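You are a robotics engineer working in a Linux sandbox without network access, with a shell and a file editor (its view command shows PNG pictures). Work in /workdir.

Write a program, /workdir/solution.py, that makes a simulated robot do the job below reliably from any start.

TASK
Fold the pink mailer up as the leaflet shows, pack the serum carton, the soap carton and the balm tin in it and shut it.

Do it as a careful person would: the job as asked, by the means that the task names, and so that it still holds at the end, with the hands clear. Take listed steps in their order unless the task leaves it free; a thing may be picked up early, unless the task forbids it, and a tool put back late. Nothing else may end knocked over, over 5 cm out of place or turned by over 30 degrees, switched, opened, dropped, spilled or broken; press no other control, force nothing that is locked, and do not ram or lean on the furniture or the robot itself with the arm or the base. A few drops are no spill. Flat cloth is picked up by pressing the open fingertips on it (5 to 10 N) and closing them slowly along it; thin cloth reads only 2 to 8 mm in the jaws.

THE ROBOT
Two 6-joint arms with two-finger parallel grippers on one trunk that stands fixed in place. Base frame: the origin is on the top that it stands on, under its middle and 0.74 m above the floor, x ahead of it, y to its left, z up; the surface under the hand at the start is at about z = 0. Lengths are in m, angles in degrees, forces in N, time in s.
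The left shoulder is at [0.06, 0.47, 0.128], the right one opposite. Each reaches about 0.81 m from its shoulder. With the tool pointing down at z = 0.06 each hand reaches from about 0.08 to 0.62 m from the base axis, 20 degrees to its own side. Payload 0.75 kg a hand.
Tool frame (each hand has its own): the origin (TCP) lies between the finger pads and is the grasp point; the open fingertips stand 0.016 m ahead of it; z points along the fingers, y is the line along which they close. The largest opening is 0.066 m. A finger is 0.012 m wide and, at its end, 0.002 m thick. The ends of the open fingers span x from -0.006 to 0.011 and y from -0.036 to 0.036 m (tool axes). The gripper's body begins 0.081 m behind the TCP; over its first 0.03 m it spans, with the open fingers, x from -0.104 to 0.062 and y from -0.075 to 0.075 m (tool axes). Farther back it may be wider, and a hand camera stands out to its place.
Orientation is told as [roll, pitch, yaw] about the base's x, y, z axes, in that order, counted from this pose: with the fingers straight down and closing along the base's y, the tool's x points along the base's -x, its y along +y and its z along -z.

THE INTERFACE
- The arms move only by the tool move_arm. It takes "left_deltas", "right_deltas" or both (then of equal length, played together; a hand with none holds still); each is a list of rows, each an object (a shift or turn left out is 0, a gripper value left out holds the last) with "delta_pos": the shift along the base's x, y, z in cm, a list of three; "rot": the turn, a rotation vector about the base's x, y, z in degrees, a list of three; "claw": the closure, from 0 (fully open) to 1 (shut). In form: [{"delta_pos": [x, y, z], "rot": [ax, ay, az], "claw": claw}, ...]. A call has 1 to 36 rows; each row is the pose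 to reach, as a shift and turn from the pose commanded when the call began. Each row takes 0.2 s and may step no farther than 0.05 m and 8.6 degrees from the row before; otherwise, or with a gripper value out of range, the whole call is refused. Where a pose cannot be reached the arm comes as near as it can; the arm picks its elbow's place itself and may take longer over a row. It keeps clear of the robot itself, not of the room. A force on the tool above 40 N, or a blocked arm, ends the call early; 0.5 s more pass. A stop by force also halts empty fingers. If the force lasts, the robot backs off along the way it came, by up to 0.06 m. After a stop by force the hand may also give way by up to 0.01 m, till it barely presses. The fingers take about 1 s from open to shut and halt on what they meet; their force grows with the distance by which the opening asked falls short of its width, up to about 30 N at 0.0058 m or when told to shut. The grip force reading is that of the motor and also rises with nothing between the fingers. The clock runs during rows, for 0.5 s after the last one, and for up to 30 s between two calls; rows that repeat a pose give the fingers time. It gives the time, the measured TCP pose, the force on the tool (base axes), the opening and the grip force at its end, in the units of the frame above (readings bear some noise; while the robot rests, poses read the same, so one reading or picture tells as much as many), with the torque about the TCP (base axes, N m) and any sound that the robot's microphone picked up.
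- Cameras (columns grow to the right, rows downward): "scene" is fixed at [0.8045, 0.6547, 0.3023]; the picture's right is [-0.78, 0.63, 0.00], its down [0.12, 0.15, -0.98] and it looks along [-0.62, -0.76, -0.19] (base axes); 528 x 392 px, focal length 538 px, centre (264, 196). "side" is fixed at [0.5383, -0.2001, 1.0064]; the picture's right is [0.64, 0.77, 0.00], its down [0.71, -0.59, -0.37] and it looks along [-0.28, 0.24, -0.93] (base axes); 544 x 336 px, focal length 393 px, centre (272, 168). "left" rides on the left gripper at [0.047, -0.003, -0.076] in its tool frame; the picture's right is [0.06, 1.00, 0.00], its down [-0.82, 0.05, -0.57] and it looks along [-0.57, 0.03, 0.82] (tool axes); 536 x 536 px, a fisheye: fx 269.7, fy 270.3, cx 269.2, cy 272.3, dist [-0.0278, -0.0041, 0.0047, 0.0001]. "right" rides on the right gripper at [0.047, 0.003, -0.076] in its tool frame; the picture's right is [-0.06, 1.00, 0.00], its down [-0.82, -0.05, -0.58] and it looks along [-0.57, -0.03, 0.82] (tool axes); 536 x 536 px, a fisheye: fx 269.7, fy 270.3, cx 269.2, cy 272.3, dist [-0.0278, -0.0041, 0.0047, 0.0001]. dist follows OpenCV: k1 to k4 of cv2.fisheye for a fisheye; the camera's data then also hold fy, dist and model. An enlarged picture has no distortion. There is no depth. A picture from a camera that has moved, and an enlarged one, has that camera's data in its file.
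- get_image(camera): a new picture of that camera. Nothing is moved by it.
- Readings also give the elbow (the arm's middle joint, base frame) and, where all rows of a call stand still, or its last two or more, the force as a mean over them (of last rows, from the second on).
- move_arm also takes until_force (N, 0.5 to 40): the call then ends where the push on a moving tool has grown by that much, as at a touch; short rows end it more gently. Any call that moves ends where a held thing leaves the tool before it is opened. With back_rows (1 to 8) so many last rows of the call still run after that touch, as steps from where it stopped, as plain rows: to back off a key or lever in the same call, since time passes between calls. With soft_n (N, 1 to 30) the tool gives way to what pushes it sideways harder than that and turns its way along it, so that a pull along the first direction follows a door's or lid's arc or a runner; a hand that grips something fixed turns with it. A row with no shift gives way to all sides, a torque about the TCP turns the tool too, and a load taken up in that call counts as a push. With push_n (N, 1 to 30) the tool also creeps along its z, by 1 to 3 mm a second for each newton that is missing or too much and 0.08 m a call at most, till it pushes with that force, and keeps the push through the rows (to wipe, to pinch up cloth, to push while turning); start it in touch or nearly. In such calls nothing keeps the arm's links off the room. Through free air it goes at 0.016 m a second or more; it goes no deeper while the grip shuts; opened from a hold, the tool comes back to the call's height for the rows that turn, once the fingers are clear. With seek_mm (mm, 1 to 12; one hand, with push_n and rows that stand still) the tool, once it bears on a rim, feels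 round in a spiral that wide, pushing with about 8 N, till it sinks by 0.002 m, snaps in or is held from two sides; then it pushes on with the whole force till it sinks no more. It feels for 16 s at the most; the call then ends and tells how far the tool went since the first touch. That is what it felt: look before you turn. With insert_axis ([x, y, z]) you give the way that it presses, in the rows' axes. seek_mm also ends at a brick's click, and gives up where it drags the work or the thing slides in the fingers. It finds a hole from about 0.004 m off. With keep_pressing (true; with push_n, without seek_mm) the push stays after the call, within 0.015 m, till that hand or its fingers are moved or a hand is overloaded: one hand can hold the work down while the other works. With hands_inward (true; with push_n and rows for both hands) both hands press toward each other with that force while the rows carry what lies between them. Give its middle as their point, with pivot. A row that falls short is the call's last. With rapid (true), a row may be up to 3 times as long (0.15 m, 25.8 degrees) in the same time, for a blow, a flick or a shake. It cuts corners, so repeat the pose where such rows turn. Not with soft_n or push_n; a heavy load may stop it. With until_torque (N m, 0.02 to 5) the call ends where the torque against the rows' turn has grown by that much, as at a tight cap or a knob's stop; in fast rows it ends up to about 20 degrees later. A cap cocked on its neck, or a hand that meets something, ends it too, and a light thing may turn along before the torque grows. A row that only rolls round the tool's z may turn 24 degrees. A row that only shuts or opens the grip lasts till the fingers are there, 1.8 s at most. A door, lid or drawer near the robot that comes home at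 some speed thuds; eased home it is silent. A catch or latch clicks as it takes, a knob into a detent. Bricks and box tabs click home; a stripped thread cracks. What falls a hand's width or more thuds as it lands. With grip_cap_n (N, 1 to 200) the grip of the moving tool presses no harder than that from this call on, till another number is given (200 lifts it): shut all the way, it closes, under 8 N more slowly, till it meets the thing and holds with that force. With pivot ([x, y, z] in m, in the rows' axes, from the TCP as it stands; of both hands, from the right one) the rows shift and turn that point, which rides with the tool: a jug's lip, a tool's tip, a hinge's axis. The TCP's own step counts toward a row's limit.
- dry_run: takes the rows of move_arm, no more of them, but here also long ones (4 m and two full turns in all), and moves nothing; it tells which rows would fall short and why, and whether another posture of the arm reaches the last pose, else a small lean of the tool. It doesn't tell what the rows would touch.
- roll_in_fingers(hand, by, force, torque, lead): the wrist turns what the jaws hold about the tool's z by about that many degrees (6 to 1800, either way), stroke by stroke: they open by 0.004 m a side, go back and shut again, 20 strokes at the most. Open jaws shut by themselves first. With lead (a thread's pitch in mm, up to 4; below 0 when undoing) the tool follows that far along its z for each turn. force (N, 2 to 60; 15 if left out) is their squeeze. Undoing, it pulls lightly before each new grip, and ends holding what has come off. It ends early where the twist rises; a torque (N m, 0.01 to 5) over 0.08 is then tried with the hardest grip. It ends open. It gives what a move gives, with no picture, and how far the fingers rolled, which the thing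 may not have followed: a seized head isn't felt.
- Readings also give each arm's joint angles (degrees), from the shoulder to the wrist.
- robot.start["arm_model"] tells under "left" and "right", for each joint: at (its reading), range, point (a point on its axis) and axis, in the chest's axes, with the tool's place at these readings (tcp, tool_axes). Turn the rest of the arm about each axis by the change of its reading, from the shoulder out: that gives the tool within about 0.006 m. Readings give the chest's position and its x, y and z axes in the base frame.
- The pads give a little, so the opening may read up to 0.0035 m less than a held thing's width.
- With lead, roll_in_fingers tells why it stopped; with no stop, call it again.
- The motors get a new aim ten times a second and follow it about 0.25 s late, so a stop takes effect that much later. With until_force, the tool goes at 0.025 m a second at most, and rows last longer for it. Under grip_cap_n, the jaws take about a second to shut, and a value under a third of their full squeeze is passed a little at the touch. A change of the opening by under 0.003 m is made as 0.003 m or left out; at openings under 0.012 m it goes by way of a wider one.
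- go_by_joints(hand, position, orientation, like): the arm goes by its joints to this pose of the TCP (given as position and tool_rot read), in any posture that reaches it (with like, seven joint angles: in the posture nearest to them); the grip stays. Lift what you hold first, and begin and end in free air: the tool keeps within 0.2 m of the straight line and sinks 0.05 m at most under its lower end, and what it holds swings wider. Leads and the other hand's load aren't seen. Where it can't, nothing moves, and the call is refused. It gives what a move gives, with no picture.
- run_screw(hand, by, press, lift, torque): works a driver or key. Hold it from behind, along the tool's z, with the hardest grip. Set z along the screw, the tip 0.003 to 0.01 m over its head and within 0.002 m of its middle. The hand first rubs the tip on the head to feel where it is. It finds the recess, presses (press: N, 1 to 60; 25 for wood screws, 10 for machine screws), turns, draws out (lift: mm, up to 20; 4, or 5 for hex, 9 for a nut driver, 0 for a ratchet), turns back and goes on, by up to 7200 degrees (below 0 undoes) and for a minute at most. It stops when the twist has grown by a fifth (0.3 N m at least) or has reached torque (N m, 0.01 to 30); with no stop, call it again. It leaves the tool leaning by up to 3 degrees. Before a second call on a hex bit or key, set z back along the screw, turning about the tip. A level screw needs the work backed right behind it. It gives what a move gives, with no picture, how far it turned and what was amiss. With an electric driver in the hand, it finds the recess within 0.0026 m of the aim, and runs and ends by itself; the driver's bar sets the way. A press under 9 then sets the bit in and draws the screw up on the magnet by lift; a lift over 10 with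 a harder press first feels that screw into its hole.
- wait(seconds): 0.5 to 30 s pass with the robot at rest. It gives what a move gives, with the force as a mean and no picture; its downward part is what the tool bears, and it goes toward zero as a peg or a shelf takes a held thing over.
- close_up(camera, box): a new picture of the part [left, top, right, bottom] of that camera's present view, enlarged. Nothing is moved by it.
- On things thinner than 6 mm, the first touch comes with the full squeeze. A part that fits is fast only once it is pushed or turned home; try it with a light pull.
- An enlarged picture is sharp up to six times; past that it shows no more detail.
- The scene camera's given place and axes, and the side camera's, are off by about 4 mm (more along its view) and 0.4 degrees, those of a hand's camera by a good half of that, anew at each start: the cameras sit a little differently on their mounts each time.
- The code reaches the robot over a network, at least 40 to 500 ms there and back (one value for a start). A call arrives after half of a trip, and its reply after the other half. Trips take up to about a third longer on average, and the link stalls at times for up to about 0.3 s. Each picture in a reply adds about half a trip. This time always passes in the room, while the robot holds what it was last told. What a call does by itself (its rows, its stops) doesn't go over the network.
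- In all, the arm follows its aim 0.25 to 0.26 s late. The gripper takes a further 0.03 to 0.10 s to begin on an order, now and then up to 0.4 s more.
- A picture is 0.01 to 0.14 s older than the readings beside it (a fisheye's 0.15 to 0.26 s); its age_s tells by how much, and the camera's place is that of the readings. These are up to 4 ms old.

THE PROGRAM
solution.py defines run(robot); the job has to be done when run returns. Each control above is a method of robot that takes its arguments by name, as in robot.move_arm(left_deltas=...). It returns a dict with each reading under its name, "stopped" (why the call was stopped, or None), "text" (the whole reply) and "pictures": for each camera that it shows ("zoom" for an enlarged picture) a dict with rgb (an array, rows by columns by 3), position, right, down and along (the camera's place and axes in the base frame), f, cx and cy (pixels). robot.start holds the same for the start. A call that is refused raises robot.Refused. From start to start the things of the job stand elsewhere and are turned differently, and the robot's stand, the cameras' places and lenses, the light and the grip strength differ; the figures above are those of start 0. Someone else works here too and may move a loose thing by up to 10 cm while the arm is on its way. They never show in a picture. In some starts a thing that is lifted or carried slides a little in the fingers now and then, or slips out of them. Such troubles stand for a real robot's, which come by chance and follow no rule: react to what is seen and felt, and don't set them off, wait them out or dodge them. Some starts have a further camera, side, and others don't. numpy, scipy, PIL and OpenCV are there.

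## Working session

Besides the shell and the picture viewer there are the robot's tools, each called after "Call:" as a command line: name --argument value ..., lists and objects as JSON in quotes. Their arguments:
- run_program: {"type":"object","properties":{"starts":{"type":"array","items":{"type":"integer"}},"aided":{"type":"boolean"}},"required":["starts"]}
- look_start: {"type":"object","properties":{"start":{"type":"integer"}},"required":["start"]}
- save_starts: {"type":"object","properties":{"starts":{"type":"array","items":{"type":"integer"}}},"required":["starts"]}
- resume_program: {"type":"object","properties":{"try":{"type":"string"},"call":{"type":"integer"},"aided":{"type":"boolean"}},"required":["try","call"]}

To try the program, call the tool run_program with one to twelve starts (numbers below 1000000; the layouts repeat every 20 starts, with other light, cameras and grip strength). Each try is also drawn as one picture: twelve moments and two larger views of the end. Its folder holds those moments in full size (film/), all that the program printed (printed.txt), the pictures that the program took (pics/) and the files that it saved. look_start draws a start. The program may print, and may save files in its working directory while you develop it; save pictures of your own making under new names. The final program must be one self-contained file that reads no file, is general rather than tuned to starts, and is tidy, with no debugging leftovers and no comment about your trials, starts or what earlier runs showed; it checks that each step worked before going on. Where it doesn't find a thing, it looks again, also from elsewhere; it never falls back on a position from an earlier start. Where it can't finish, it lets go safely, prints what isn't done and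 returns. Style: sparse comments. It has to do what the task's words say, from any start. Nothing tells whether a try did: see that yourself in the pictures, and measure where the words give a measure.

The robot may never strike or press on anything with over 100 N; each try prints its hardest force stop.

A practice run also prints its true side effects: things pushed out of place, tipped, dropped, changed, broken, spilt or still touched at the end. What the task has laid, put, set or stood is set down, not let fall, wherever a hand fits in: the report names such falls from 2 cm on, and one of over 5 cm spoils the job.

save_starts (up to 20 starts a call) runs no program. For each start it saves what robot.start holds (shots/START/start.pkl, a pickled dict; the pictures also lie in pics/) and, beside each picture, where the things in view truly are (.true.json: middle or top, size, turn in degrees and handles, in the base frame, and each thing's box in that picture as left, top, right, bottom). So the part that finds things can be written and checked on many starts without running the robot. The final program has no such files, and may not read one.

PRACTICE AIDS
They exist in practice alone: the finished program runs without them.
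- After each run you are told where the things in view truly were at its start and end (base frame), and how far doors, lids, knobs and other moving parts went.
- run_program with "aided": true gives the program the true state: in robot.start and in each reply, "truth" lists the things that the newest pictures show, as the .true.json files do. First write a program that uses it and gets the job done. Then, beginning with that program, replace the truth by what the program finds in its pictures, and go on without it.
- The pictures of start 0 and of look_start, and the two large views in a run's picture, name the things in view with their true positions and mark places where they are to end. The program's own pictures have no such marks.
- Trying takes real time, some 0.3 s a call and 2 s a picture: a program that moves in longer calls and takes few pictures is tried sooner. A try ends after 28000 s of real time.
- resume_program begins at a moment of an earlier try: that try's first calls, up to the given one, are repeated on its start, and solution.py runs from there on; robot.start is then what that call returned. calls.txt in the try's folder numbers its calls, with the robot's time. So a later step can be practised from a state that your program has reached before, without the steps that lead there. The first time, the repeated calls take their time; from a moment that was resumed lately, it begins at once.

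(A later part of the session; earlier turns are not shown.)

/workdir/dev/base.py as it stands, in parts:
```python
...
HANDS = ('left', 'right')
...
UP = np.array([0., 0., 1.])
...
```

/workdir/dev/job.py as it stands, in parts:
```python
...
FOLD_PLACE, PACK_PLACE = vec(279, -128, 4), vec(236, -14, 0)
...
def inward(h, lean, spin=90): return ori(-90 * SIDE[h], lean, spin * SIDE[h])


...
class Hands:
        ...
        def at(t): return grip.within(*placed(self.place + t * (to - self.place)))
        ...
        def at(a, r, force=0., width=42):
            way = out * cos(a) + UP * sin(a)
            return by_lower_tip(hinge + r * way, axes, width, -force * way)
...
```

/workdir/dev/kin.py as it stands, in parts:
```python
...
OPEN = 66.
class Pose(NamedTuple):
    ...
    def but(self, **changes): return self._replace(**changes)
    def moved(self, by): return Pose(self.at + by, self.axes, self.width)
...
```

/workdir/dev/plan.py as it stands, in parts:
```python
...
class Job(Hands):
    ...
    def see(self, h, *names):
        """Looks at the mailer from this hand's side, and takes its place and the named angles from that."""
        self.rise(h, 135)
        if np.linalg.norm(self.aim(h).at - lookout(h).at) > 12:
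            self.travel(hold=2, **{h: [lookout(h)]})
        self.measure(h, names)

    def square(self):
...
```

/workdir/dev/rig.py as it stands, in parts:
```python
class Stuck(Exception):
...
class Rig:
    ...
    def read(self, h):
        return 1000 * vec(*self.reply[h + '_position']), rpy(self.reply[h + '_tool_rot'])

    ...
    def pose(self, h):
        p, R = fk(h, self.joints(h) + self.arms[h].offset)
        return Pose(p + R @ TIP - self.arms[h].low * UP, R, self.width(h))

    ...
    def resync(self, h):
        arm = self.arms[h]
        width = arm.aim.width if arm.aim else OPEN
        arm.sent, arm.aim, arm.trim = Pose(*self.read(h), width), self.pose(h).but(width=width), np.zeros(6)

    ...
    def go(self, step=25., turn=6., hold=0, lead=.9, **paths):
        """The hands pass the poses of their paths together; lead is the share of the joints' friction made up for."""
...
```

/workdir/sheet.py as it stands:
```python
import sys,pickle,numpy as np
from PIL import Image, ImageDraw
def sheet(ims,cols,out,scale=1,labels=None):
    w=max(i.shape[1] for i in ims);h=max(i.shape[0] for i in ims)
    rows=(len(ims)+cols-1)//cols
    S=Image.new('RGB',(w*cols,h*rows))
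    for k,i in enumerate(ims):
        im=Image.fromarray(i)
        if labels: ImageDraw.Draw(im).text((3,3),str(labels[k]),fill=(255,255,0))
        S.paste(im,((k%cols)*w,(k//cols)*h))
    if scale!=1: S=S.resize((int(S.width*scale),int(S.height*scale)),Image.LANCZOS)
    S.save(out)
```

```bash
cd /workdir/dev; cat plan.py devx.py
```

```text
# ---------------------------------------------------------------- the job

# name: (size, place in the box, the hand's forward lean and sideways tilt, the grip's offset along the item)
ITEMS = {'balm tin': (vec(48, 48, 22), (22, -5), 0, 0, 0),
         'soap carton': (vec(68, 44, 22), (-19, 45), 19, 7, 0),
         'serum carton': (vec(96, 29, 29), (-2, -53), 15, -7, -8)}
AHEAD = vec(1, 0, 0)


def lookout(h, u=25): return Pose(vec(u, 165 * SIDE[h], 160), inward(h, 18))


class Job(Hands):
    def __init__(self, rig, place):
        super().__init__(rig, place)
        self.holding = None

    def see(self, h, *names):
        """Looks at the mailer from this hand's side, and takes its place and the named angles from that."""
        self.rise(h, 135)
        if np.linalg.norm(self.aim(h).at - lookout(h).at) > 12:
            self.travel(hold=2, **{h: [lookout(h)]})
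        self.measure(h, names)

    def square(self):
        for _ in range(3):
            if (abs(self.place - FOLD_PLACE) < [7, 7, 2.5]).all():
                return
            self.holding = None
            self.rise('left', 135)
            self.rig.travel(left=[PARK['left']])
            self.pin('right', Pose(vec(8, 0, 0), DOWN), 8, 135)
            self.drag('right', FOLD_PLACE)
            self.see('right')

    def hold(self, h, u, v, axes):
        if self.holding != (h, u, v):
            near = self.aim(h).at[2] < 30
            self.rise(h, 22)
            self.pin(h, Pose(vec(u, v, 0), axes, 0), 24, 18 if near else 130)
            self.holding = h, u, v
            self.see(other(h))

    def lift_front(self):
        self.hold('left', -18, -22, ori(-35, 38, 90))
        self.lift('right', vec(59, -28, 0), AHEAD, 61.3, 55, 9)
        self.angles['front'] = 25
        self.see('right', 'front')

    def fold_front(self):
        self.hold('left', -18, -22, ori(-35, 38, 90))
        self.fold('right', vec(59, -22, 0), AHEAD, 61.3, ori(150, 45, 90), 0, 166, 9, 10)
        self.angles.update({'front': 96, ('front ear', 1): -45, ('front ear', -1): -45})
        self.see('right', 'front')

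    def hold_beside(self, h, u):
        self.hold(other(h), u, *((45, ori(-65, 35, 90)) if h == 'right' else (-38, inward('right', 8, 180))))

    def lift_back_ear(self, h):
        self.hold_beside(h, -84)
        self.lift(h, vec(-84, 94.5 * SIDE[h], 0), vec(0, SIDE[h], 0), 55.8, 62, 7)
        self.angles['back ear', SIDE[h]] = 25
        self.see(h, ('back ear', SIDE[h]))

    def fold_back_ear(self, h):
        self.hold_beside(h, -84)
        self.fold(h, vec(-84, 94.5 * SIDE[h], 0), vec(0, SIDE[h], 0), 55.8, inward(h, 30), 46, 173, 2)
        self.angles['back ear', SIDE[h]] = 92
        self.see(h, ('back ear', SIDE[h]))

    def fold_front_ear(self, h):
        self.hold_beside(h, -24)
        self.sweep_front_ear(h)
        self.crease_front_ear(h)
        self.angles.update({('front ear', SIDE[h]): 94, 'front': 88})
        self.see(h, ('front ear', SIDE[h]), 'front')

    def hold_for_side(self, h):
        if h == 'left':
            self.hold_beside(h, -24)
        else:
            self.hold_box()

    def hold_box(self):
        if self.holding != 'wall':
            self.take_side('left')
            self.holding = 'wall'
            self.see('right')

    def lift_side(self, h):
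        s = SIDE[h]
        self.hold_for_side(h)
        self.lift(h, vec(0, 162.5 * s, 0), vec(0, s, 0), 62.7, 70, 9)
        self.angles['inner', s] = 23
        self.see(h, ('inner', s))

    def crease_side(self, h):
        s = SIDE[h]
        self.hold_for_side(h)
        self.raise_side(h)
        self.crease_top(h)
        self.angles.update({('outer', s): 41, ('top', s): 56, ('inner', s): 24})
        self.see(h, ('outer', s), ('top', s), ('inner', s))

    def close_side(self, h):
        s = SIDE[h]
        if h == 'left':
            self.holding = None
            self.see('right')
            self.take_back_ear()
            self.raise_back_wall()
            self.angles['back'] = 88
            self.see('left', 'back')
        else:
            self.hold_box()
        for name in ('outer', 'top', 'inner'):
            del self.angles[name, s]
        self.roll_side(h)
        self.leave_side(h)
        self.seat_side(h)
        self.angles.update({(name, s): 90 for name in ('outer', 'top', 'inner')})
        if h == 'left':
            self.leave_back_ear()
        self.see('right')

    def bring_box(self):
        self.hold_box()
        self.rig.travel(right=[Pose(vec(300, -300, 190), inward('right', 10))])
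        self.drag('left', PACK_PLACE)
        self.let_side_go('left')
        self.holding = None
        self.see('left')

    def pack(self, name):
        rig, (size, (u, v), lean, tilt, off) = self.rig, ITEMS[name]
        grip = Pose(vec(off, 0, 9), ori(180, lean, 180), min(size[1] + 26, OPEN))
        gate = grip.within(vec(35, 170, 95), np.eye(3))
        at, yaw = self.find(name, None)
        self.rise('left', 160)
        rig.travel(hold=2, left=[grip.within(at + 90 * UP, Rz(yaw)).but(width=OPEN)])
        at, yaw = self.find(name, (at, yaw))
        take = grip.within(at, Rz(yaw))
        rig.go(step=15, left=[take.moved((size[2] + 10) * UP), take.moved((size[2] - 3) * UP)])
        rig.settle('left')
        rig.go(step=10, left=[take])
        rig.go(hold=5, left=[take.but(width=0)])
        held = grip.but(width=0)
        put = held.within(vec(u, v, CARD + size[1] / 2 * abs(sin(tilt))), Rx(tilt))
        rig.go(step=15, left=[held.within(at + 80 * UP, Rz(yaw))])
        self.travel(left=[gate.but(width=0), put.moved(vec(10, 0, 85))])
        self.measure('left', ())
        self.go(step=15, left=[put.moved(70 * UP), put.moved(30 * UP)])
        rig.settle('left')
        self.go(step=6, left=[put.moved(-UP)])
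        self.go(hold=3, left=[put.but(width=size[1] + 5)])
        self.go(step=15, left=[put.moved(by).but(width=size[1] + 5) for by in (60 * UP, vec(15, 0, 95))])
        self.see('left')

    def hold_tuck(self, h):
        if self.holding != ('tuck', h):
            self.take_tuck(h, self.angles.get('tuck', 0))
            self.holding = 'tuck', h
            self.go(**{h: [self.aim(h).but(push=-8 * UP)]})

    def fold_tuck(self):
        self.hold_tuck('left')
        self.crease_tuck('left')
        self.angles['tuck'] = 55
        self.see('right', 'tuck')

    def fold_wing(self, h):
        self.hold_tuck(other(h))
        if h == 'left':
            self.see(h)
        self.pinch_wing(h)
        self.leave_wing(h)
        self.angles['wing', SIDE[h]] = 96
        self.see(h, ('wing', SIDE[h]))
        self.leave_tuck(other(h), self.angles['tuck'])
        self.holding = None
        self.see(other(h), 'tuck')

    def shut(self):
        self.shut_lid()
        self.angles.update(lid=90, tuck=90)
        self.see('right', 'lid')

    def stages(self):
        """In the leaflet's order: the action, its argument, and the crease that has to stand at so many degrees after it."""
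        yield self.square, None, None, 0
        yield self.lift_front, None, 'front', 14
        yield self.fold_front, None, 'front', 86
        for h in ('right', 'left'):
            yield self.lift_back_ear, h, ('back ear', SIDE[h]), 14
            yield self.fold_back_ear, h, ('back ear', SIDE[h]), 82
            yield self.fold_front_ear, h, ('front ear', SIDE[h]), 82
        for h in HANDS:
            yield self.lift_side, h, ('inner', SIDE[h]), 14
            yield self.crease_side, h, ('top', SIDE[h]), 42
            yield self.close_side, h, ('inner', SIDE[h]), 75
        yield self.bring_box, None, None, 0
        for name in ITEMS:
            yield self.pack, name, None, 0
        yield self.fold_tuck, None, 'tuck', 42
        for h in ('right', 'left'):
            yield self.fold_wing, h, ('wing', SIDE[h]), 88
        yield self.shut, None, 'lid', 85

    def do(self, action, argument, crease, least):
        for _ in range(3):
            action(*[argument] * bool(argument))
            if self.angles.get(crease, 0) >= least:
                return
        raise Stuck('it did not take')


# ---- dev only
import sys, traceback
np.set_printoptions(suppress=True,linewidth=200,precision=1)
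SHORT={'front wall':'front','back wall':'back','lid':'lid'}
for _w,_s in (('left',-1),('right',1)):
    for _a,_b in (('front ear','front ear'),('back ear','back ear'),('outer wall','outer'),('wall top','top'),('inner wall','inner'),('lid wing','wing')): SHORT[_w+' '+_a]=(_b,_s)
def truth(r): return {t['name'].replace('pink mailer ',''):t for t in r.get('truth',[])}
def tangles(r): return {SHORT.get(k,'tuck' if 'tuck' in k or 'flap' in k else k):t['now'] for k,t in truth(r).items() if 'now' in t}
def sname(k): return k if isinstance(k,str) else ''.join(w[:2] for w in k[0].split())+'+-'[k[1]<0]
def tplace(T):
    c=np.array(T['pink mailer']['centre'])[:2]*1000; a=wrap(2*(T['pink mailer']['yaw']-90))/2
    loc={'front wall':(59,0),'back wall':(-59,0),'left outer wall':(0,-98),'right outer wall':(0,98)}
    A=np.array([(0,0)]+[loc[k] for k in loc if k in T]); B=np.array([c]+[np.array(T[k]['pivot'][:2])*1000 for k in loc if k in T])
    return least_squares(lambda x:np.r_[(A@Rz(x[2])[:2,:2].T+x[:2]-B).ravel(),(x[2]-a)*1.0],[*c,a]).x
DRY=False
class D: chunk={}; log=[]; looks=[]; marks={}; job=None; gauge=np.zeros(3); known={}; rig=None
def packed(view):
    v={k:x for k,x in view.items() if k not in('pink','light','rgb')}; v['png']=cv2.imencode('.png',view['rgb'])[1]; return v
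def _call(self,name,**args):
    reply=getattr(self.robot,name)(**args)
    if 'left_position' in reply: self.reply=reply
    self.heard+=reply['text'].count('click')
    D.known.update(truth(reply)); D.rig=self
    st=[(f.name,f.lineno) for f in traceback.extract_stack()[:-1] if f.filename.endswith('solution.py') and f.name not in('<lambda>','send','_chunked','go','travel','<module>','run')]
    D.log.append(dict(name=name,stack=st,args={k:(len(v) if 'deltas' in k else v) for k,v in args.items()},reply={k:v for k,v in reply.items() if k not in('pictures','arm_model')},
        aim={h:tuple(a.aim) for h,a in self.arms.items()},pose={h:tuple(self.pose(h)) for h in HANDS},low={h:a.low for h,a in self.arms.items()},place=None if D.job is None else D.job.place.copy()))
    return reply
Rig.call=_call
def state_of(job):
    return dict(t=job.rig.reply['t'],p=job.rig.reply['right_position'],arms={h:dict(vars(a),aim=tuple(a.aim),sent=tuple(a.sent)) for h,a in job.rig.arms.items()},calls=len(D.log)+D.base,gauge=D.gauge,known=dict(D.known),
        job={k:pickle.loads(pickle.dumps(v)) for k,v in vars(job).items() if k!='rig'},fixed=job.rig.fixed)
def restore(robot,S):
    rig=Rig(robot); rig.fixed=S['fixed']
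    for h,a in S['arms'].items():
        vars(rig.arms[h]).update(a)
        for k in ('aim','sent'): setattr(rig.arms[h],k,Pose(*a[k]))
    job=Job(rig,S['job']['place']); vars(job).update(S['job']); D.gauge=S['gauge']; D.known=dict(S['known']); D.base=S['calls']
    return job
def gather(job,h,tag,names=(),centre=None,half=150):
    rig=job.rig; views=[rig.look(h),rig.zoom('scene',placed(job.place)[0]+[0,0,50] if centre is None else centre,half)]
    if D.more:
        if 'side' in rig.fixed: views.append(rig.zoom('side',placed(job.place)[0]+[0,0,50] if centre is None else centre,half+70))
    D.looks.append(dict(tag=tag,call=len(D.log)+D.base,step=D.step,hand=h,names=names,views=[packed(v) for v in views],place=job.place.copy(),angles=dict(job.angles),truth=dict(D.known),fresh=truth(D.log[-1]['reply']),gauge=D.gauge,
        poses={k:tuple(rig.pose(k)) for k in HANDS}))
def t_measure(self,h,names):
    if DRY: return
    gather(self,h,'mailer',names)
    if 'pink mailer' not in truth(D.log[-1]['reply']): self.rig.look('scene')
    self.place=tplace(truth(D.log[-1]['reply']))+D.gauge
    A=tangles({'truth':D.known.values()}); self.angles.update({k:A[k] for k in names if k in A})
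def t_find(self,name,near):
    if not DRY:
        if near is None: self.rig.look('scene')
        else: gather(self,'left','item',(name,),near[0],110)
    t=D.known[name]; yaw=t['yaw']%180 if name!='balm tin' else 70
    return vec(*(1000*vec(*t['centre'][:2])+D.gauge[:2]),1000*t['foot_top_z'][0]),min(yaw,104)
_send=Rig.send
def _chunked(self,rows,**o):
    names=[f.name for f in traceback.extract_stack()]
    n=max([c for k,c in D.chunk.items() if k in names]+[0])
    if not n or DRY: return _send(self,rows,**o)
    for i in range(0,max(map(len,rows.values())),n): _send(self,{h:r[i:i+n] for h,r in rows.items()},**o)
Rig.send=_chunked
def dev_run(robot,first=None,last=None,aided=('measure','find'),more=True,chunk={}):
    D.chunk=chunk
    D.base=0; D.more=more; D.step='calibrate'; D.known.update(truth(robot.start)); job=None
    if 'measure' in aided: Job.measure=t_measure
    if 'find' in aided: Job.find=t_find
    try:
        if first: job=restore(robot,min(STATES,key=lambda S:abs(S.get('t',0)-robot.start['t'])+1000*abs(vec(*S.get('p',[0,0,0]))-robot.start['right_position']).sum()))
        elif DRY: rig=Rig(robot); [rig.jump(h,PARK[h]) for h in HANDS]; job=Job(rig,vec(*D.dry_place))
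        else:
            rig=Rig(robot); job=Job(rig,calibrate(rig))
            if aided: rig.look('scene'); D.gauge=job.place-tplace(truth(D.log[-1]['reply']))
        D.job=job
        S=list(job.stages()); names=[s[0].__name__+('_'+s[1].split()[0] if s[1] else '') for s in S]
        if first: vars(job).setdefault('holding',None)
        else: job.see('right')
        for name,stage in list(zip(names,S))[names.index(first) if first else 0:names.index(last)+1 if last else None]:
            D.step=name; D.marks[name]=state_of(job)
            if DRY: print('\n==',name,file=sys.stderr)
            job.do(*stage)
        print('DONE',D.step); D.marks['end']=state_of(job)
    except Stuck as e:
        print('STUCK in',D.step,e)
        if DRY: raise
    finally:
        if not DRY: pickle.dump(dict(log=D.log,looks=D.looks,marks=D.marks,base=D.base,gauge=D.gauge),open('dev.pkl','wb'))
```

```bash
cd /workdir/dev; cat sim.py tools.py handmodel.py h.py
```

```text
# offline dry run of solution.py against an ideal robot: catches exceptions, reach and hand-to-hand clearance
import sys,pickle,os,io,contextlib
os.makedirs('/tmp/dry',exist_ok=True); os.chdir('/tmp/dry')
exec(compile(open('/workdir/solution.py').read(),'/workdir/solution.py','exec'))
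exec(open('/workdir/dev/handmodel.py').read())
start=pickle.load(open('/workdir/runs/023_start4/log.pkl','rb'))[0][2]; D.dry_place=eval(os.environ.get('PLACE','279,-128,4'))
if 'STATES' in globals(): STATES=STATES[:1]; STATE=STATES[0]
OVER=True; WHERE=[]
class Ideal:
    class Refused(Exception): pass
    def __init__(s):
        s.plan={}; s.done=0; s.start=start; s.n=0; s.t=0; s.rig=None; s.key=None; s.tree=None
        s.cmd={h:(1000*vec(*start[h+'_position']),rpy(start[h+'_tool_rot'])) for h in HANDS}; s.w={h:66. for h in HANDS}
        if 'STATE' in globals():
            s.cmd={h:STATE['arms'][h]['sent'][:2] for h in HANDS}; s.w={h:STATE['arms'][h]['sent'][2] for h in HANDS}; s.start=s.reply()
    def reply(s):
        r=dict(start,t=s.t,stopped=None,text='')
        for h in HANDS:
            p,R=s.cmd[h]
            if s.rig:
                q=ik(h,p,R); a=s.rig.arms[h]; sag,band=droop(h,q,a.aim.push); p,R=fk(h,q+sag-a.way*band*.9-a.trim)
            r[h+'_position']=list(p/1000); r[h+'_tool_rot']=list(Rotation.from_matrix(R@DOWN).as_euler('xyz',degrees=True)); r[h+'_grip_width']=s.w[h]/1000
        return r
    def move_arm(s,left_deltas=None,right_deltas=None,**k):
        s.n+=1; base=dict(s.cmd); worst=(99,0); near={}; low={}; items={}
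        job=JOB[0] if JOB else None; key=job and (tuple(job.angles.items()),tuple(job.place))
        if job and key!=s.key: s.key=key; X,s.names=panel_points(job.angles,job.place); s.tree=cKDTree(X) if len(X) else None
        for i in range(len(left_deltas or right_deltas)):
            for h,d in (('left',left_deltas),('right',right_deltas)):
                if d: s.cmd[h]=(base[h][0]+10*vec(*d[i]['delta_pos']),rv(d[i]['rot'])@base[h][1]); s.w[h]=66*(1-d[i]['claw'])
            s.t+=.2
            true={}
            for h in HANDS:
                q=ik(h,*s.cmd[h]); a=s.rig.arms[h]; push=(s.plan[h][s.done+i].push if h in s.plan and s.done+i<len(s.plan[h]) else a.aim.push)
                true[h]=fk(h,q+droop(h,q,push)[0]+a.offset); true[h]=(true[h][0]-a.low*UP,true[h][1])
            worst=min(worst,(clearance({h:Pose(p+R@TIP,R,s.w[h]) for h,(p,R) in true.items()}),i))
            for h,(p,R) in true.items():
                P=hand_points(h,Pose(p+R@TIP,R,s.w[h])); body=((P-p-R@TIP)@R[:,2]<-70)
                m=(P[:,1]>138)&(P[:,0]>160)&(P[:,0]<385)
                if m.any() and 'pack' not in WHERE and D.step[:6] not in('fold_t','fold_w','shut'): items[h]=min(items.get(h,99),P[m,2].min())
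                low[h]=min(low.get(h,99),P[body,2].min())
                if s.tree is not None and (left_deltas if h=='left' else right_deltas):
                    d,k=s.tree.query(P,distance_upper_bound=30); a=d.argmin()
                    if d[a]<near.get(h,(5,))[0]: near[h]=(d[a],sname(s.names[k[a]]),i,(P[a]-p-R@TIP)@R)
        s.done+=i+1
        for h,v in near.items(): print('!',s.n,'/'.join(WHERE[-3:]),h,'%.0f from %s row %d at'%v[:3],v[3].round(),file=sys.stderr)
        for h,v in low.items():
            if v<8: print('!',s.n,'/'.join(WHERE[-3:]),h,'body at z %.0f'%v,file=sys.stderr)
        for h,v in items.items():
            if v<48: print('!',s.n,'/'.join(WHERE[-3:]),h,'over the items at z %.0f'%v,file=sys.stderr)
        s.t+=.5
        if worst[0]<15: print('!',s.n,'/'.join(WHERE[-3:]),'hands clear by %.0f at row %d'%worst,file=sys.stderr)
        return s.reply()
    def go_by_joints(s,hand,position,orientation): s.n+=1; s.cmd[hand]=(1000*vec(*position),rpy(orientation)); return s.reply()
    def wait(s,seconds): s.n+=1; s.t+=seconds; return s.reply()
    def get_image(s,camera): s.n+=1; return s.reply()
    def close_up(s,camera,box): s.n+=1; r=s.reply(); r['pictures']={'zoom':r['pictures'][camera]}; return r
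_i=Rig.__init__
def _init(self,robot): _i(self,robot); robot.rig=self
Rig.__init__=_init
JOB=[]
_h=Hands.__init__
def _hinit(self,*a): _h(self,*a); JOB[:]=[self]
Hands.__init__=_hinit
_g=Rig.go
def _go(self,step=25.,turn=6.,hold=0,lead=.9,**paths):
    self.robot.plan=divided(paths,{h:self.arms[h].aim for h in paths},step,turn); self.robot.done=0
    r=_g(self,step,turn,hold,lead,**paths); self.robot.plan={}; return r
Rig.go=_go
DRY=True
_c=Rig.call
def _cc(self,name,**a):
    WHERE[:]=[f.name for f in traceback.extract_stack() if f.filename.endswith('solution.py') and f.name not in('<lambda>','send','go','<module>','run','dev_run','until','against','do','_chunked')][1:]
    return _c(self,name,**a)
Rig.call=_cc
R=Ideal()
with contextlib.redirect_stdout(io.StringIO()): run(R)
print('\ndry ok',R.n,'calls',round(R.t),'s')
import sys,glob,json,os
from PIL import Image, ImageDraw
_d=os.path.dirname(os.path.abspath(__file__))
for _f in open(_d+'/LIB').read().split(): exec(compile(open(_d+'/'+_f).read(),_f,'exec'))
sys.path.insert(0,_d+'/..')
from sheet import sheet
def rundir(pat): return sorted(glob.glob('/workdir/runs/'+pat))[-1]
def load(pat,f='log.pkl'): return pickle.load(open(rundir(pat)+'/'+f,'rb'))
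def dense(P,step=4.):
    out=[]
    for a,b in zip(P,np.roll(P,-1,0)):
        n=max(1,int(np.linalg.norm(b-a)/step)); out+=[a+(b-a)*k/n for k in range(n)]
    return np.array(out)
def overlay(c,place,q={},scale=1,gain=1.0):
    im=cv2.resize(np.clip(c['rgb']*gain,0,255).astype(np.uint8),None,fx=scale,fy=scale,interpolation=cv2.INTER_CUBIC)
    F=frames(q,placed(place))
    for n,P in [(n,v[3]) for n,v in PANELS.items()]+[('floor',s) for s in SLOTS]:
        P=dense(P); X=F[n][0]+np.c_[P,np.full(len(P),CARD/2)]@F[n][1].T
        uv=project(c,X)*scale-0.5
        if np.abs(uv).max()<5000: cv2.polylines(im,[np.round(uv*16).astype(np.int32)],True,(0,255,0),1,cv2.LINE_AA,4)
    return im
class Fake:
    def __init__(s,start): s.start=start
def zooms(pat,cols=4,scale=.75,gain=1.5,kind='zoom',pick=None):
    fs=[f for f in sorted(glob.glob(rundir(pat)+'/pics/*'+kind+'.png')) if '/000_' not in f]
    if pick is not None: fs=[fs[i] for i in pick]
    sheet([np.clip(np.array(Image.open(f))[...,:3]*gain,0,255).astype(np.uint8) for f in fs],min(cols,len(fs)),'/workdir/v/a.png',scale,[os.path.basename(f)[:-4] for f in fs])
def dev(pat): return load(pat,'dev.pkl')
def trace(pat,a=0,b=9999,hands=HANDS,only=None,full=False):
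    d=dev(pat) if isinstance(pat,str) else pat; last={}; pl=None; n=len(d['log'])
    if a<0: a+=n+d['base']+1
    for i,e in enumerate(d['log'],d['base']+1):
        r=e['reply']; T=truth(r); st='/'.join(f for f,_ in e['stack'] if f not in('dev_run','_call','until','against','do','t_measure','gather','look','zoom'))
        show=a<=i<=b and (only is None or only in st)
        if 'pink mailer' in T: pl=tplace(T)+d['gauge']
        A=tangles(r); ch={k:v for k,v in A.items() if abs(v-last.get(k,0))>1.5}; last.update(ch)
        if e['name'] in('get_image','close_up'):
            if show and (ch or e['name']=='close_up' and e['args']['camera']=='scene'): print(i,'   see',pl,' '.join('%s=%.0f'%(sname(k),v) for k,v in ch.items()))
            continue
        if not show: continue
        out='%d %s:%d'%(i,st[-44:],e['stack'][-1][1] if e['stack'] else 0); p,R=placed(e['place'] if e['place'] is not None else [0,0,0])
        for h in hands:
            if h+'_deltas' in e['args'] or full or r.get('stopped'):
                at=R.T@(e['pose'][h][0]-p); aim=R.T@(e['aim'][h][0]-p); f=R.T@vec(*r[h+'_wrist_force']); push=R.T@e['aim'][h][3]
                out+=' |%s %s d%s F%s P%s w%.1f'%(h[0].upper(),at.round().astype(int),(at-aim),f.round().astype(int),push.round().astype(int),1000*r[h+'_grip_width'])
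        if pl is not None and e['place'] is not None and abs((pl-e['place'])*[1,1,2]).max()>2.5: out+=' M%s'%(pl-e['place'])
        if ch: out+=' '+' '.join('%s=%.0f'%(sname(k),v) for k,v in ch.items())
        if r.get('stopped'): out+=' STOP '+r['stopped'][:60]
        if 'click' in r['text']: out+=' CLICK%d'%r['text'].count('click')
        print(re.sub(r'\[ +','[',re.sub(' +',' ',out)))
def unpack(v):
    v=dict(v); v['rgb']=cv2.imdecode(v.pop('png'),1); return v
from scipy.spatial import cKDTree
def _box(x0,x1,y0,y1,z0,z1,st=8):
    g=[np.linspace(a,b,max(2,int(abs(b-a)/st)+1)) for a,b in ((x0,x1),(y0,y1),(z0,z1))]
    P=np.stack(np.meshgrid(*g,indexing='ij'),-1); m=np.ones(P.shape[:3],bool); m[1:-1,1:-1,1:-1]=False
    return P[m]
_BODY=np.r_[_box(-33,33,-75,75,-112,-88),_box(15,58,-11,11,-104,-80),_box(-125,-72,-25,25,-148,-97),_box(-72,-30,-15,15,-150,-125),_box(-32,32,-32,32,-245,-112,12)]
def _finger(w):
    out=[]
    for z in np.arange(0,-89,-4.):
        x0,x1=-np.interp(-z,[0,58],[5,31]),np.interp(-z,[0,58],[5,24]); y0=w/2+np.interp(-z,[0,58],[0,5.5]); y1=w/2+np.interp(-z,[0,45],[2,24])
        out+=[(x,y*s,z) for x in np.linspace(x0,x1,4) for y in (y0,y1) for s in (1,-1)]
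    return np.array(out)
def hand_points(h,pose,arm=True):
    P=pose.at+np.r_[_BODY,_finger(pose.width)]@pose.axes.T
    return P
def clearance(poses):
    if np.linalg.norm(poses['left'].at-poses['right'].at)>380: return 99
    return cKDTree(hand_points('left',poses['left'])).query(hand_points('right',poses['right']),distance_upper_bound=99)[0].min()

def panel_points(angles,place,least=8):
    F=frames(angles,placed(place)); out=[]; names=[]
    for n,v in PANELS.items():
        P=v[3]; g=np.stack(np.meshgrid(np.arange(P[:,0].min(),P[:,0].max()+.1,4),np.arange(P[:,1].min(),P[:,1].max()+.1,4)),-1).reshape(-1,2)
        g=np.array([p for p in g if cv2.pointPolygonTest(P.astype(np.float32),tuple(map(float,p)),True)>-.5]+list(P))
        X=F[n][0]+np.c_[g,np.full(len(g),1.5)]@F[n][1].T; X=X[X[:,2]>least]; out+=list(X); names+=[n]*len(X)
    return np.array(out).reshape(-1,3),names
exec(open('/workdir/dev/tools.py').read().replace("os.path.abspath(__file__)","'/workdir/dev/tools.py'"))
exec(open('/workdir/dev/handmodel.py').read())
```

```bash
cd /workdir; ./mk '' ; python3 dev/sim.py 2>&1 | cut -c1-170 | head -150
```

```text
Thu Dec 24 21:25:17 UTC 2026

== square

== lift_front

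== fold_front
! 20 fold right 0 from front row 3 at [-16.   2. -24.]
! 22 fold right 1 from front row 0 at [-16.  75. -96.]

== lift_back_ear_right
! 25 hold_beside/hold/rise left body at z 3

== fold_back_ear_right
! 42 fold right 1 from baea- row 3 at [ 12. -25. -20.]

== fold_front_ear_right
! 52 sweep_front_ear right 0 from frea- row 8 at [ 8.  1. -8.]
! 55 crease_front_ear right 4 from frea- row 5 at [  8. -34.  -8.]
! 56 crease_front_ear right 1 from front row 2 at [ 2.  4. -4.]

== lift_back_ear_left

== fold_back_ear_left
! 79 fold left 1 from baea+ row 4 at [ 5. 25. -0.]
! 79 fold hands clear by 8 at row 20
! 80 fold hands clear by 9 at row 0

== fold_front_ear_left
! 89 sweep_front_ear left 1 from frea+ row 10 at [-9. -1. -8.]
! 92 crease_front_ear left 1 from frea+ row 6 at [ 12.  35. -20.]
! 93 crease_front_ear left 1 from front row 2 at [-7.  4. -4.]
! 95 crease_front_ear left 4 from frea+ row 5 at [  9.  34. -12.]

== lift_side_left

== crease_side_left
! 109 raise_side left over the items at z 21
! 110 raise_side/along_side left 1 from in+ row 2 at [ 13.  22. -24.]
! 110 raise_side/along_side left over the items at z 31
! 115 crease_top/along_side hands clear by 11 at row 6

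== close_side_left
! 123 take_back_ear right 1 from baea- row 0 at [ 2.  4. -4.]
! 124 raise_back_wall right 0 from baea- row 18 at [ 2.  0. -4.]
! 125 raise_back_wall right 1 from frea- row 0 at [-19.   3. -32.]
! 130 roll_side/along_side right 0 from baea- row 7 at [  3.   2. -16.]
! 132 roll_side left 1 from frea+ row 8 at [-23.  -4. -40.]
! 133 leave_side left 1 from frea+ row 0 at [-5. -6.  0.]
! 139 seat_side left 1 from frea+ row 0 at [ 5. -2. -0.]
! 140 leave_back_ear right 1 from baea- row 0 at [-2.  2.  0.]

== lift_side_right
! 146 hold_for_side/hold_box/take_side left 1 from ou+ row 0 at [ 2.  0. -4.]
! 147 hold_for_side/hold_box/take_side left 1 from ou+ row 0 at [ 2.  0. -4.]
! 153 lift left 1 from ou+ row 0 at [ 2.  0. -4.]
! 154 lift left 1 from ou+ row 17 at [ -8.   3. -32.]
! 155 lift left 1 from ou+ row 0 at [ 2.  0. -4.]

== crease_side_right
! 160 raise_side/along_side left 1 from ou+ row 0 at [ 2.  0. -4.]
! 160 raise_side/along_side right 1 from in- row 2 at [-18. -23. -28.]
! 161 raise_side/along_side left 1 from ou+ row 1 at [ 2.  0. -4.]
! 163 crease_top/along_side left 1 from ou+ row 0 at [ 2.  0. -4.]
! 164 crease_top/along_side left 1 from ou+ row 1 at [  9.   1. -12.]
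! 165 crease_top/along_side left 1 from ou+ row 6 at [-10.   1. -12.]
! 166 crease_top/along_side left 1 from ou+ row 0 at [ 2.  0. -4.]

== close_side_right
! 173 roll_side/along_side left 1 from ou+ row 7 at [ 2.  0. -4.]
! 175 roll_side right 1 from frea- row 7 at [-21.   6. -36.]
! 176 leave_side right 1 from frea- row 0 at [-9.  7. -8.]
! 177 leave_side right 5 from frea- row 0 at [ 5. 12. -0.]

== bring_box
! 186 drag left 1 from ou+ row 0 at [ 6.  0. -4.]
! 187 drag left 1 from in+ row 2 at [ 2. -6. -8.]
! 188 let_side_go left 1 from in+ row 0 at [ 2. -6. -8.]

== pack_balm
! 193  left over the items at z 31
! 194  left over the items at z 12
! 195  left over the items at z 12
! 196  left over the items at z 37

== pack_soap
! 205  left over the items at z 31
! 206  left over the items at z 12
! 207  left over the items at z 12
! 208  left over the items at z 34
! 212  left 4 from frea+ row 0 at [-25.  48. -44.]

== pack_serum
! 217  left over the items at z 39
! 218  left over the items at z 13
! 219  left over the items at z 13
! 220  left over the items at z 34
! 224  left 4 from frea- row 0 at [-25. -41. -44.]

== fold_tuck
! 230 hold_tuck/take_tuck left 0 from tuck row 0 at [ 2. -4. -4.]
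! 231 hold_tuck left 0 from tuck row 0 at [ 2. -4. -4.]
! 232 crease_tuck left 1 from tuck row 0 at [ 2. -4. -4.]

== fold_wing_right
! 236 pinch_wing left 1 from tuck row 0 at [ 10.  -2. -16.]
! 236 pinch_wing right 0 from wi- row 11 at [ 2. 15. -8.]
! 237 pinch_wing left 1 from tuck row 0 at [ 10.  -2. -16.]
! 237 pinch_wing right 1 from lid row 1 at [-28.   5. -52.]
! 238 leave_wing right 1 from lid row 2 at [-5. 13. -0.]
! 240 leave_tuck left 1 from tuck row 0 at [ 10.  -2. -16.]

== fold_wing_left
! 245 hold_tuck/take_tuck right 1 from tuck row 0 at [  2.   8. -12.]
! 246 hold_tuck right 1 from tuck row 0 at [  2.   8. -12.]
! 248 pinch_wing right 1 from tuck row 15 at [  2.   8. -12.]
! 248 pinch_wing left 0 from wi+ row 10 at [-12. -13. -16.]
! 249 pinch_wing left 1 from lid row 1 at [-3. -6. -8.]
! 249 pinch_wing right 1 from tuck row 0 at [  2.   8. -12.]
! 250 leave_wing left 1 from lid row 2 at [ -5. -13.   0.]
! 252 leave_tuck right 1 from tuck row 0 at [  2.   8. -12.]

== shut
! 255 shut_lid/travel/travel right 0 from tuck row 23 at [  5. -23.  -0.]
! 256 shut_lid/both left 1 from back row 1 at [-5. -0. -0.]
! 256 shut_lid/both right 0 from tuck row 10 at [  4. -35. -32.]
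! 257 shut_lid/both left 1 from back row 22 at [-5. -0. -0.]
! 257 shut_lid/both right 0 from tuck row 11 at [-31.  42. -64.]
! 258 shut_lid/both left 1 from back row 0 at [-5. -0. -0.]
! 259 shut_lid/both left 1 from back row 0 at [-5. -0. -0.]
! 260 shut_lid/both left 1 from back row 0 at [-5. -0. -0.]
! 260 shut_lid/both right 3 from tuck row 4 at [ -33.   75. -112.]

dry ok 263 calls 600 s
```

```bash
cd /workdir/dev; python3 - <<'E'
import re
p=open('plan.py').read()
p=p.replace("""(-38, inward('right', 8, 180))""","""(-39, inward('right', 10, 180))""")
p=p.replace("55.8, inward(h, 30), 46, 173, 2)","55.8, inward(h, 32), 46, 173, 2)")
p=p.replace("""    def do(self, action, argument, crease, least):
        for _ in range(3):
            action(*[argument] * bool(argument))
            if self.angles.get(crease, 0) >= least:
                return
        raise Stuck('it did not take')
""","""    def let_go(self):
        \"\"\"Opens both hands and draws them back the way their fingers point.\"\"\"
        self.holding = None
        for h in HANDS:
            self.rig.resync(h)
            now = self.pose(h)
            if now.at[2] < 150:
                now = now.but(width=min(now.width + 16, OPEN))
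                back = now.moved(-70 * now.axes[:, 2])
                self.go(hold=3, **{h: [now]})
                self.go(step=15, **{h: [back, back.moved(max(140 - back.at[2], 0) * UP)]})

    def do(self, action, argument, crease, least):
        for _ in range(4):
            try:
                action(*[argument] * bool(argument))
                if self.angles.get(crease, 0) >= least:
                    return
            except Stuck as trouble:
                print('Starting this step anew:', action.__name__, trouble)
                self.let_go()
                self.see('right', *[crease] * bool(crease))
                if crease and self.angles.get(crease, 0) >= least:
                    return
            if self.angles.get(('inner', 1), 0) < 75 and (abs(self.place - FOLD_PLACE) > [18, 18, 7]).any():
                self.square()
        raise Stuck('it did not take')
""")
open('plan.py','w').write(p)
E
cd ..; ./mk '' ; python3 dev/sim.py 2>&1 | grep -v " from " | grep -v "^$" | grep -v "^=="| cut -c1-170 | head -50
```

```text
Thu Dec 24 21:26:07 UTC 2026
! 25 hold_beside/hold/rise left body at z 3
! 79 fold hands clear by 13 at row 20
! 80 fold hands clear by 15 at row 0
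! 109 raise_side left over the items at z 21
! 110 raise_side/along_side left over the items at z 31
! 115 crease_top/along_side hands clear by 15 at row 6
! 193  left over the items at z 31
! 194  left over the items at z 12
! 195  left over the items at z 12
! 196  left over the items at z 37
! 205  left over the items at z 31
! 206  left over the items at z 12
! 207  left over the items at z 12
! 208  left over the items at z 34
! 217  left over the items at z 39
! 218  left over the items at z 13
! 219  left over the items at z 13
! 220  left over the items at z 34
dry ok 263 calls 600 s
```

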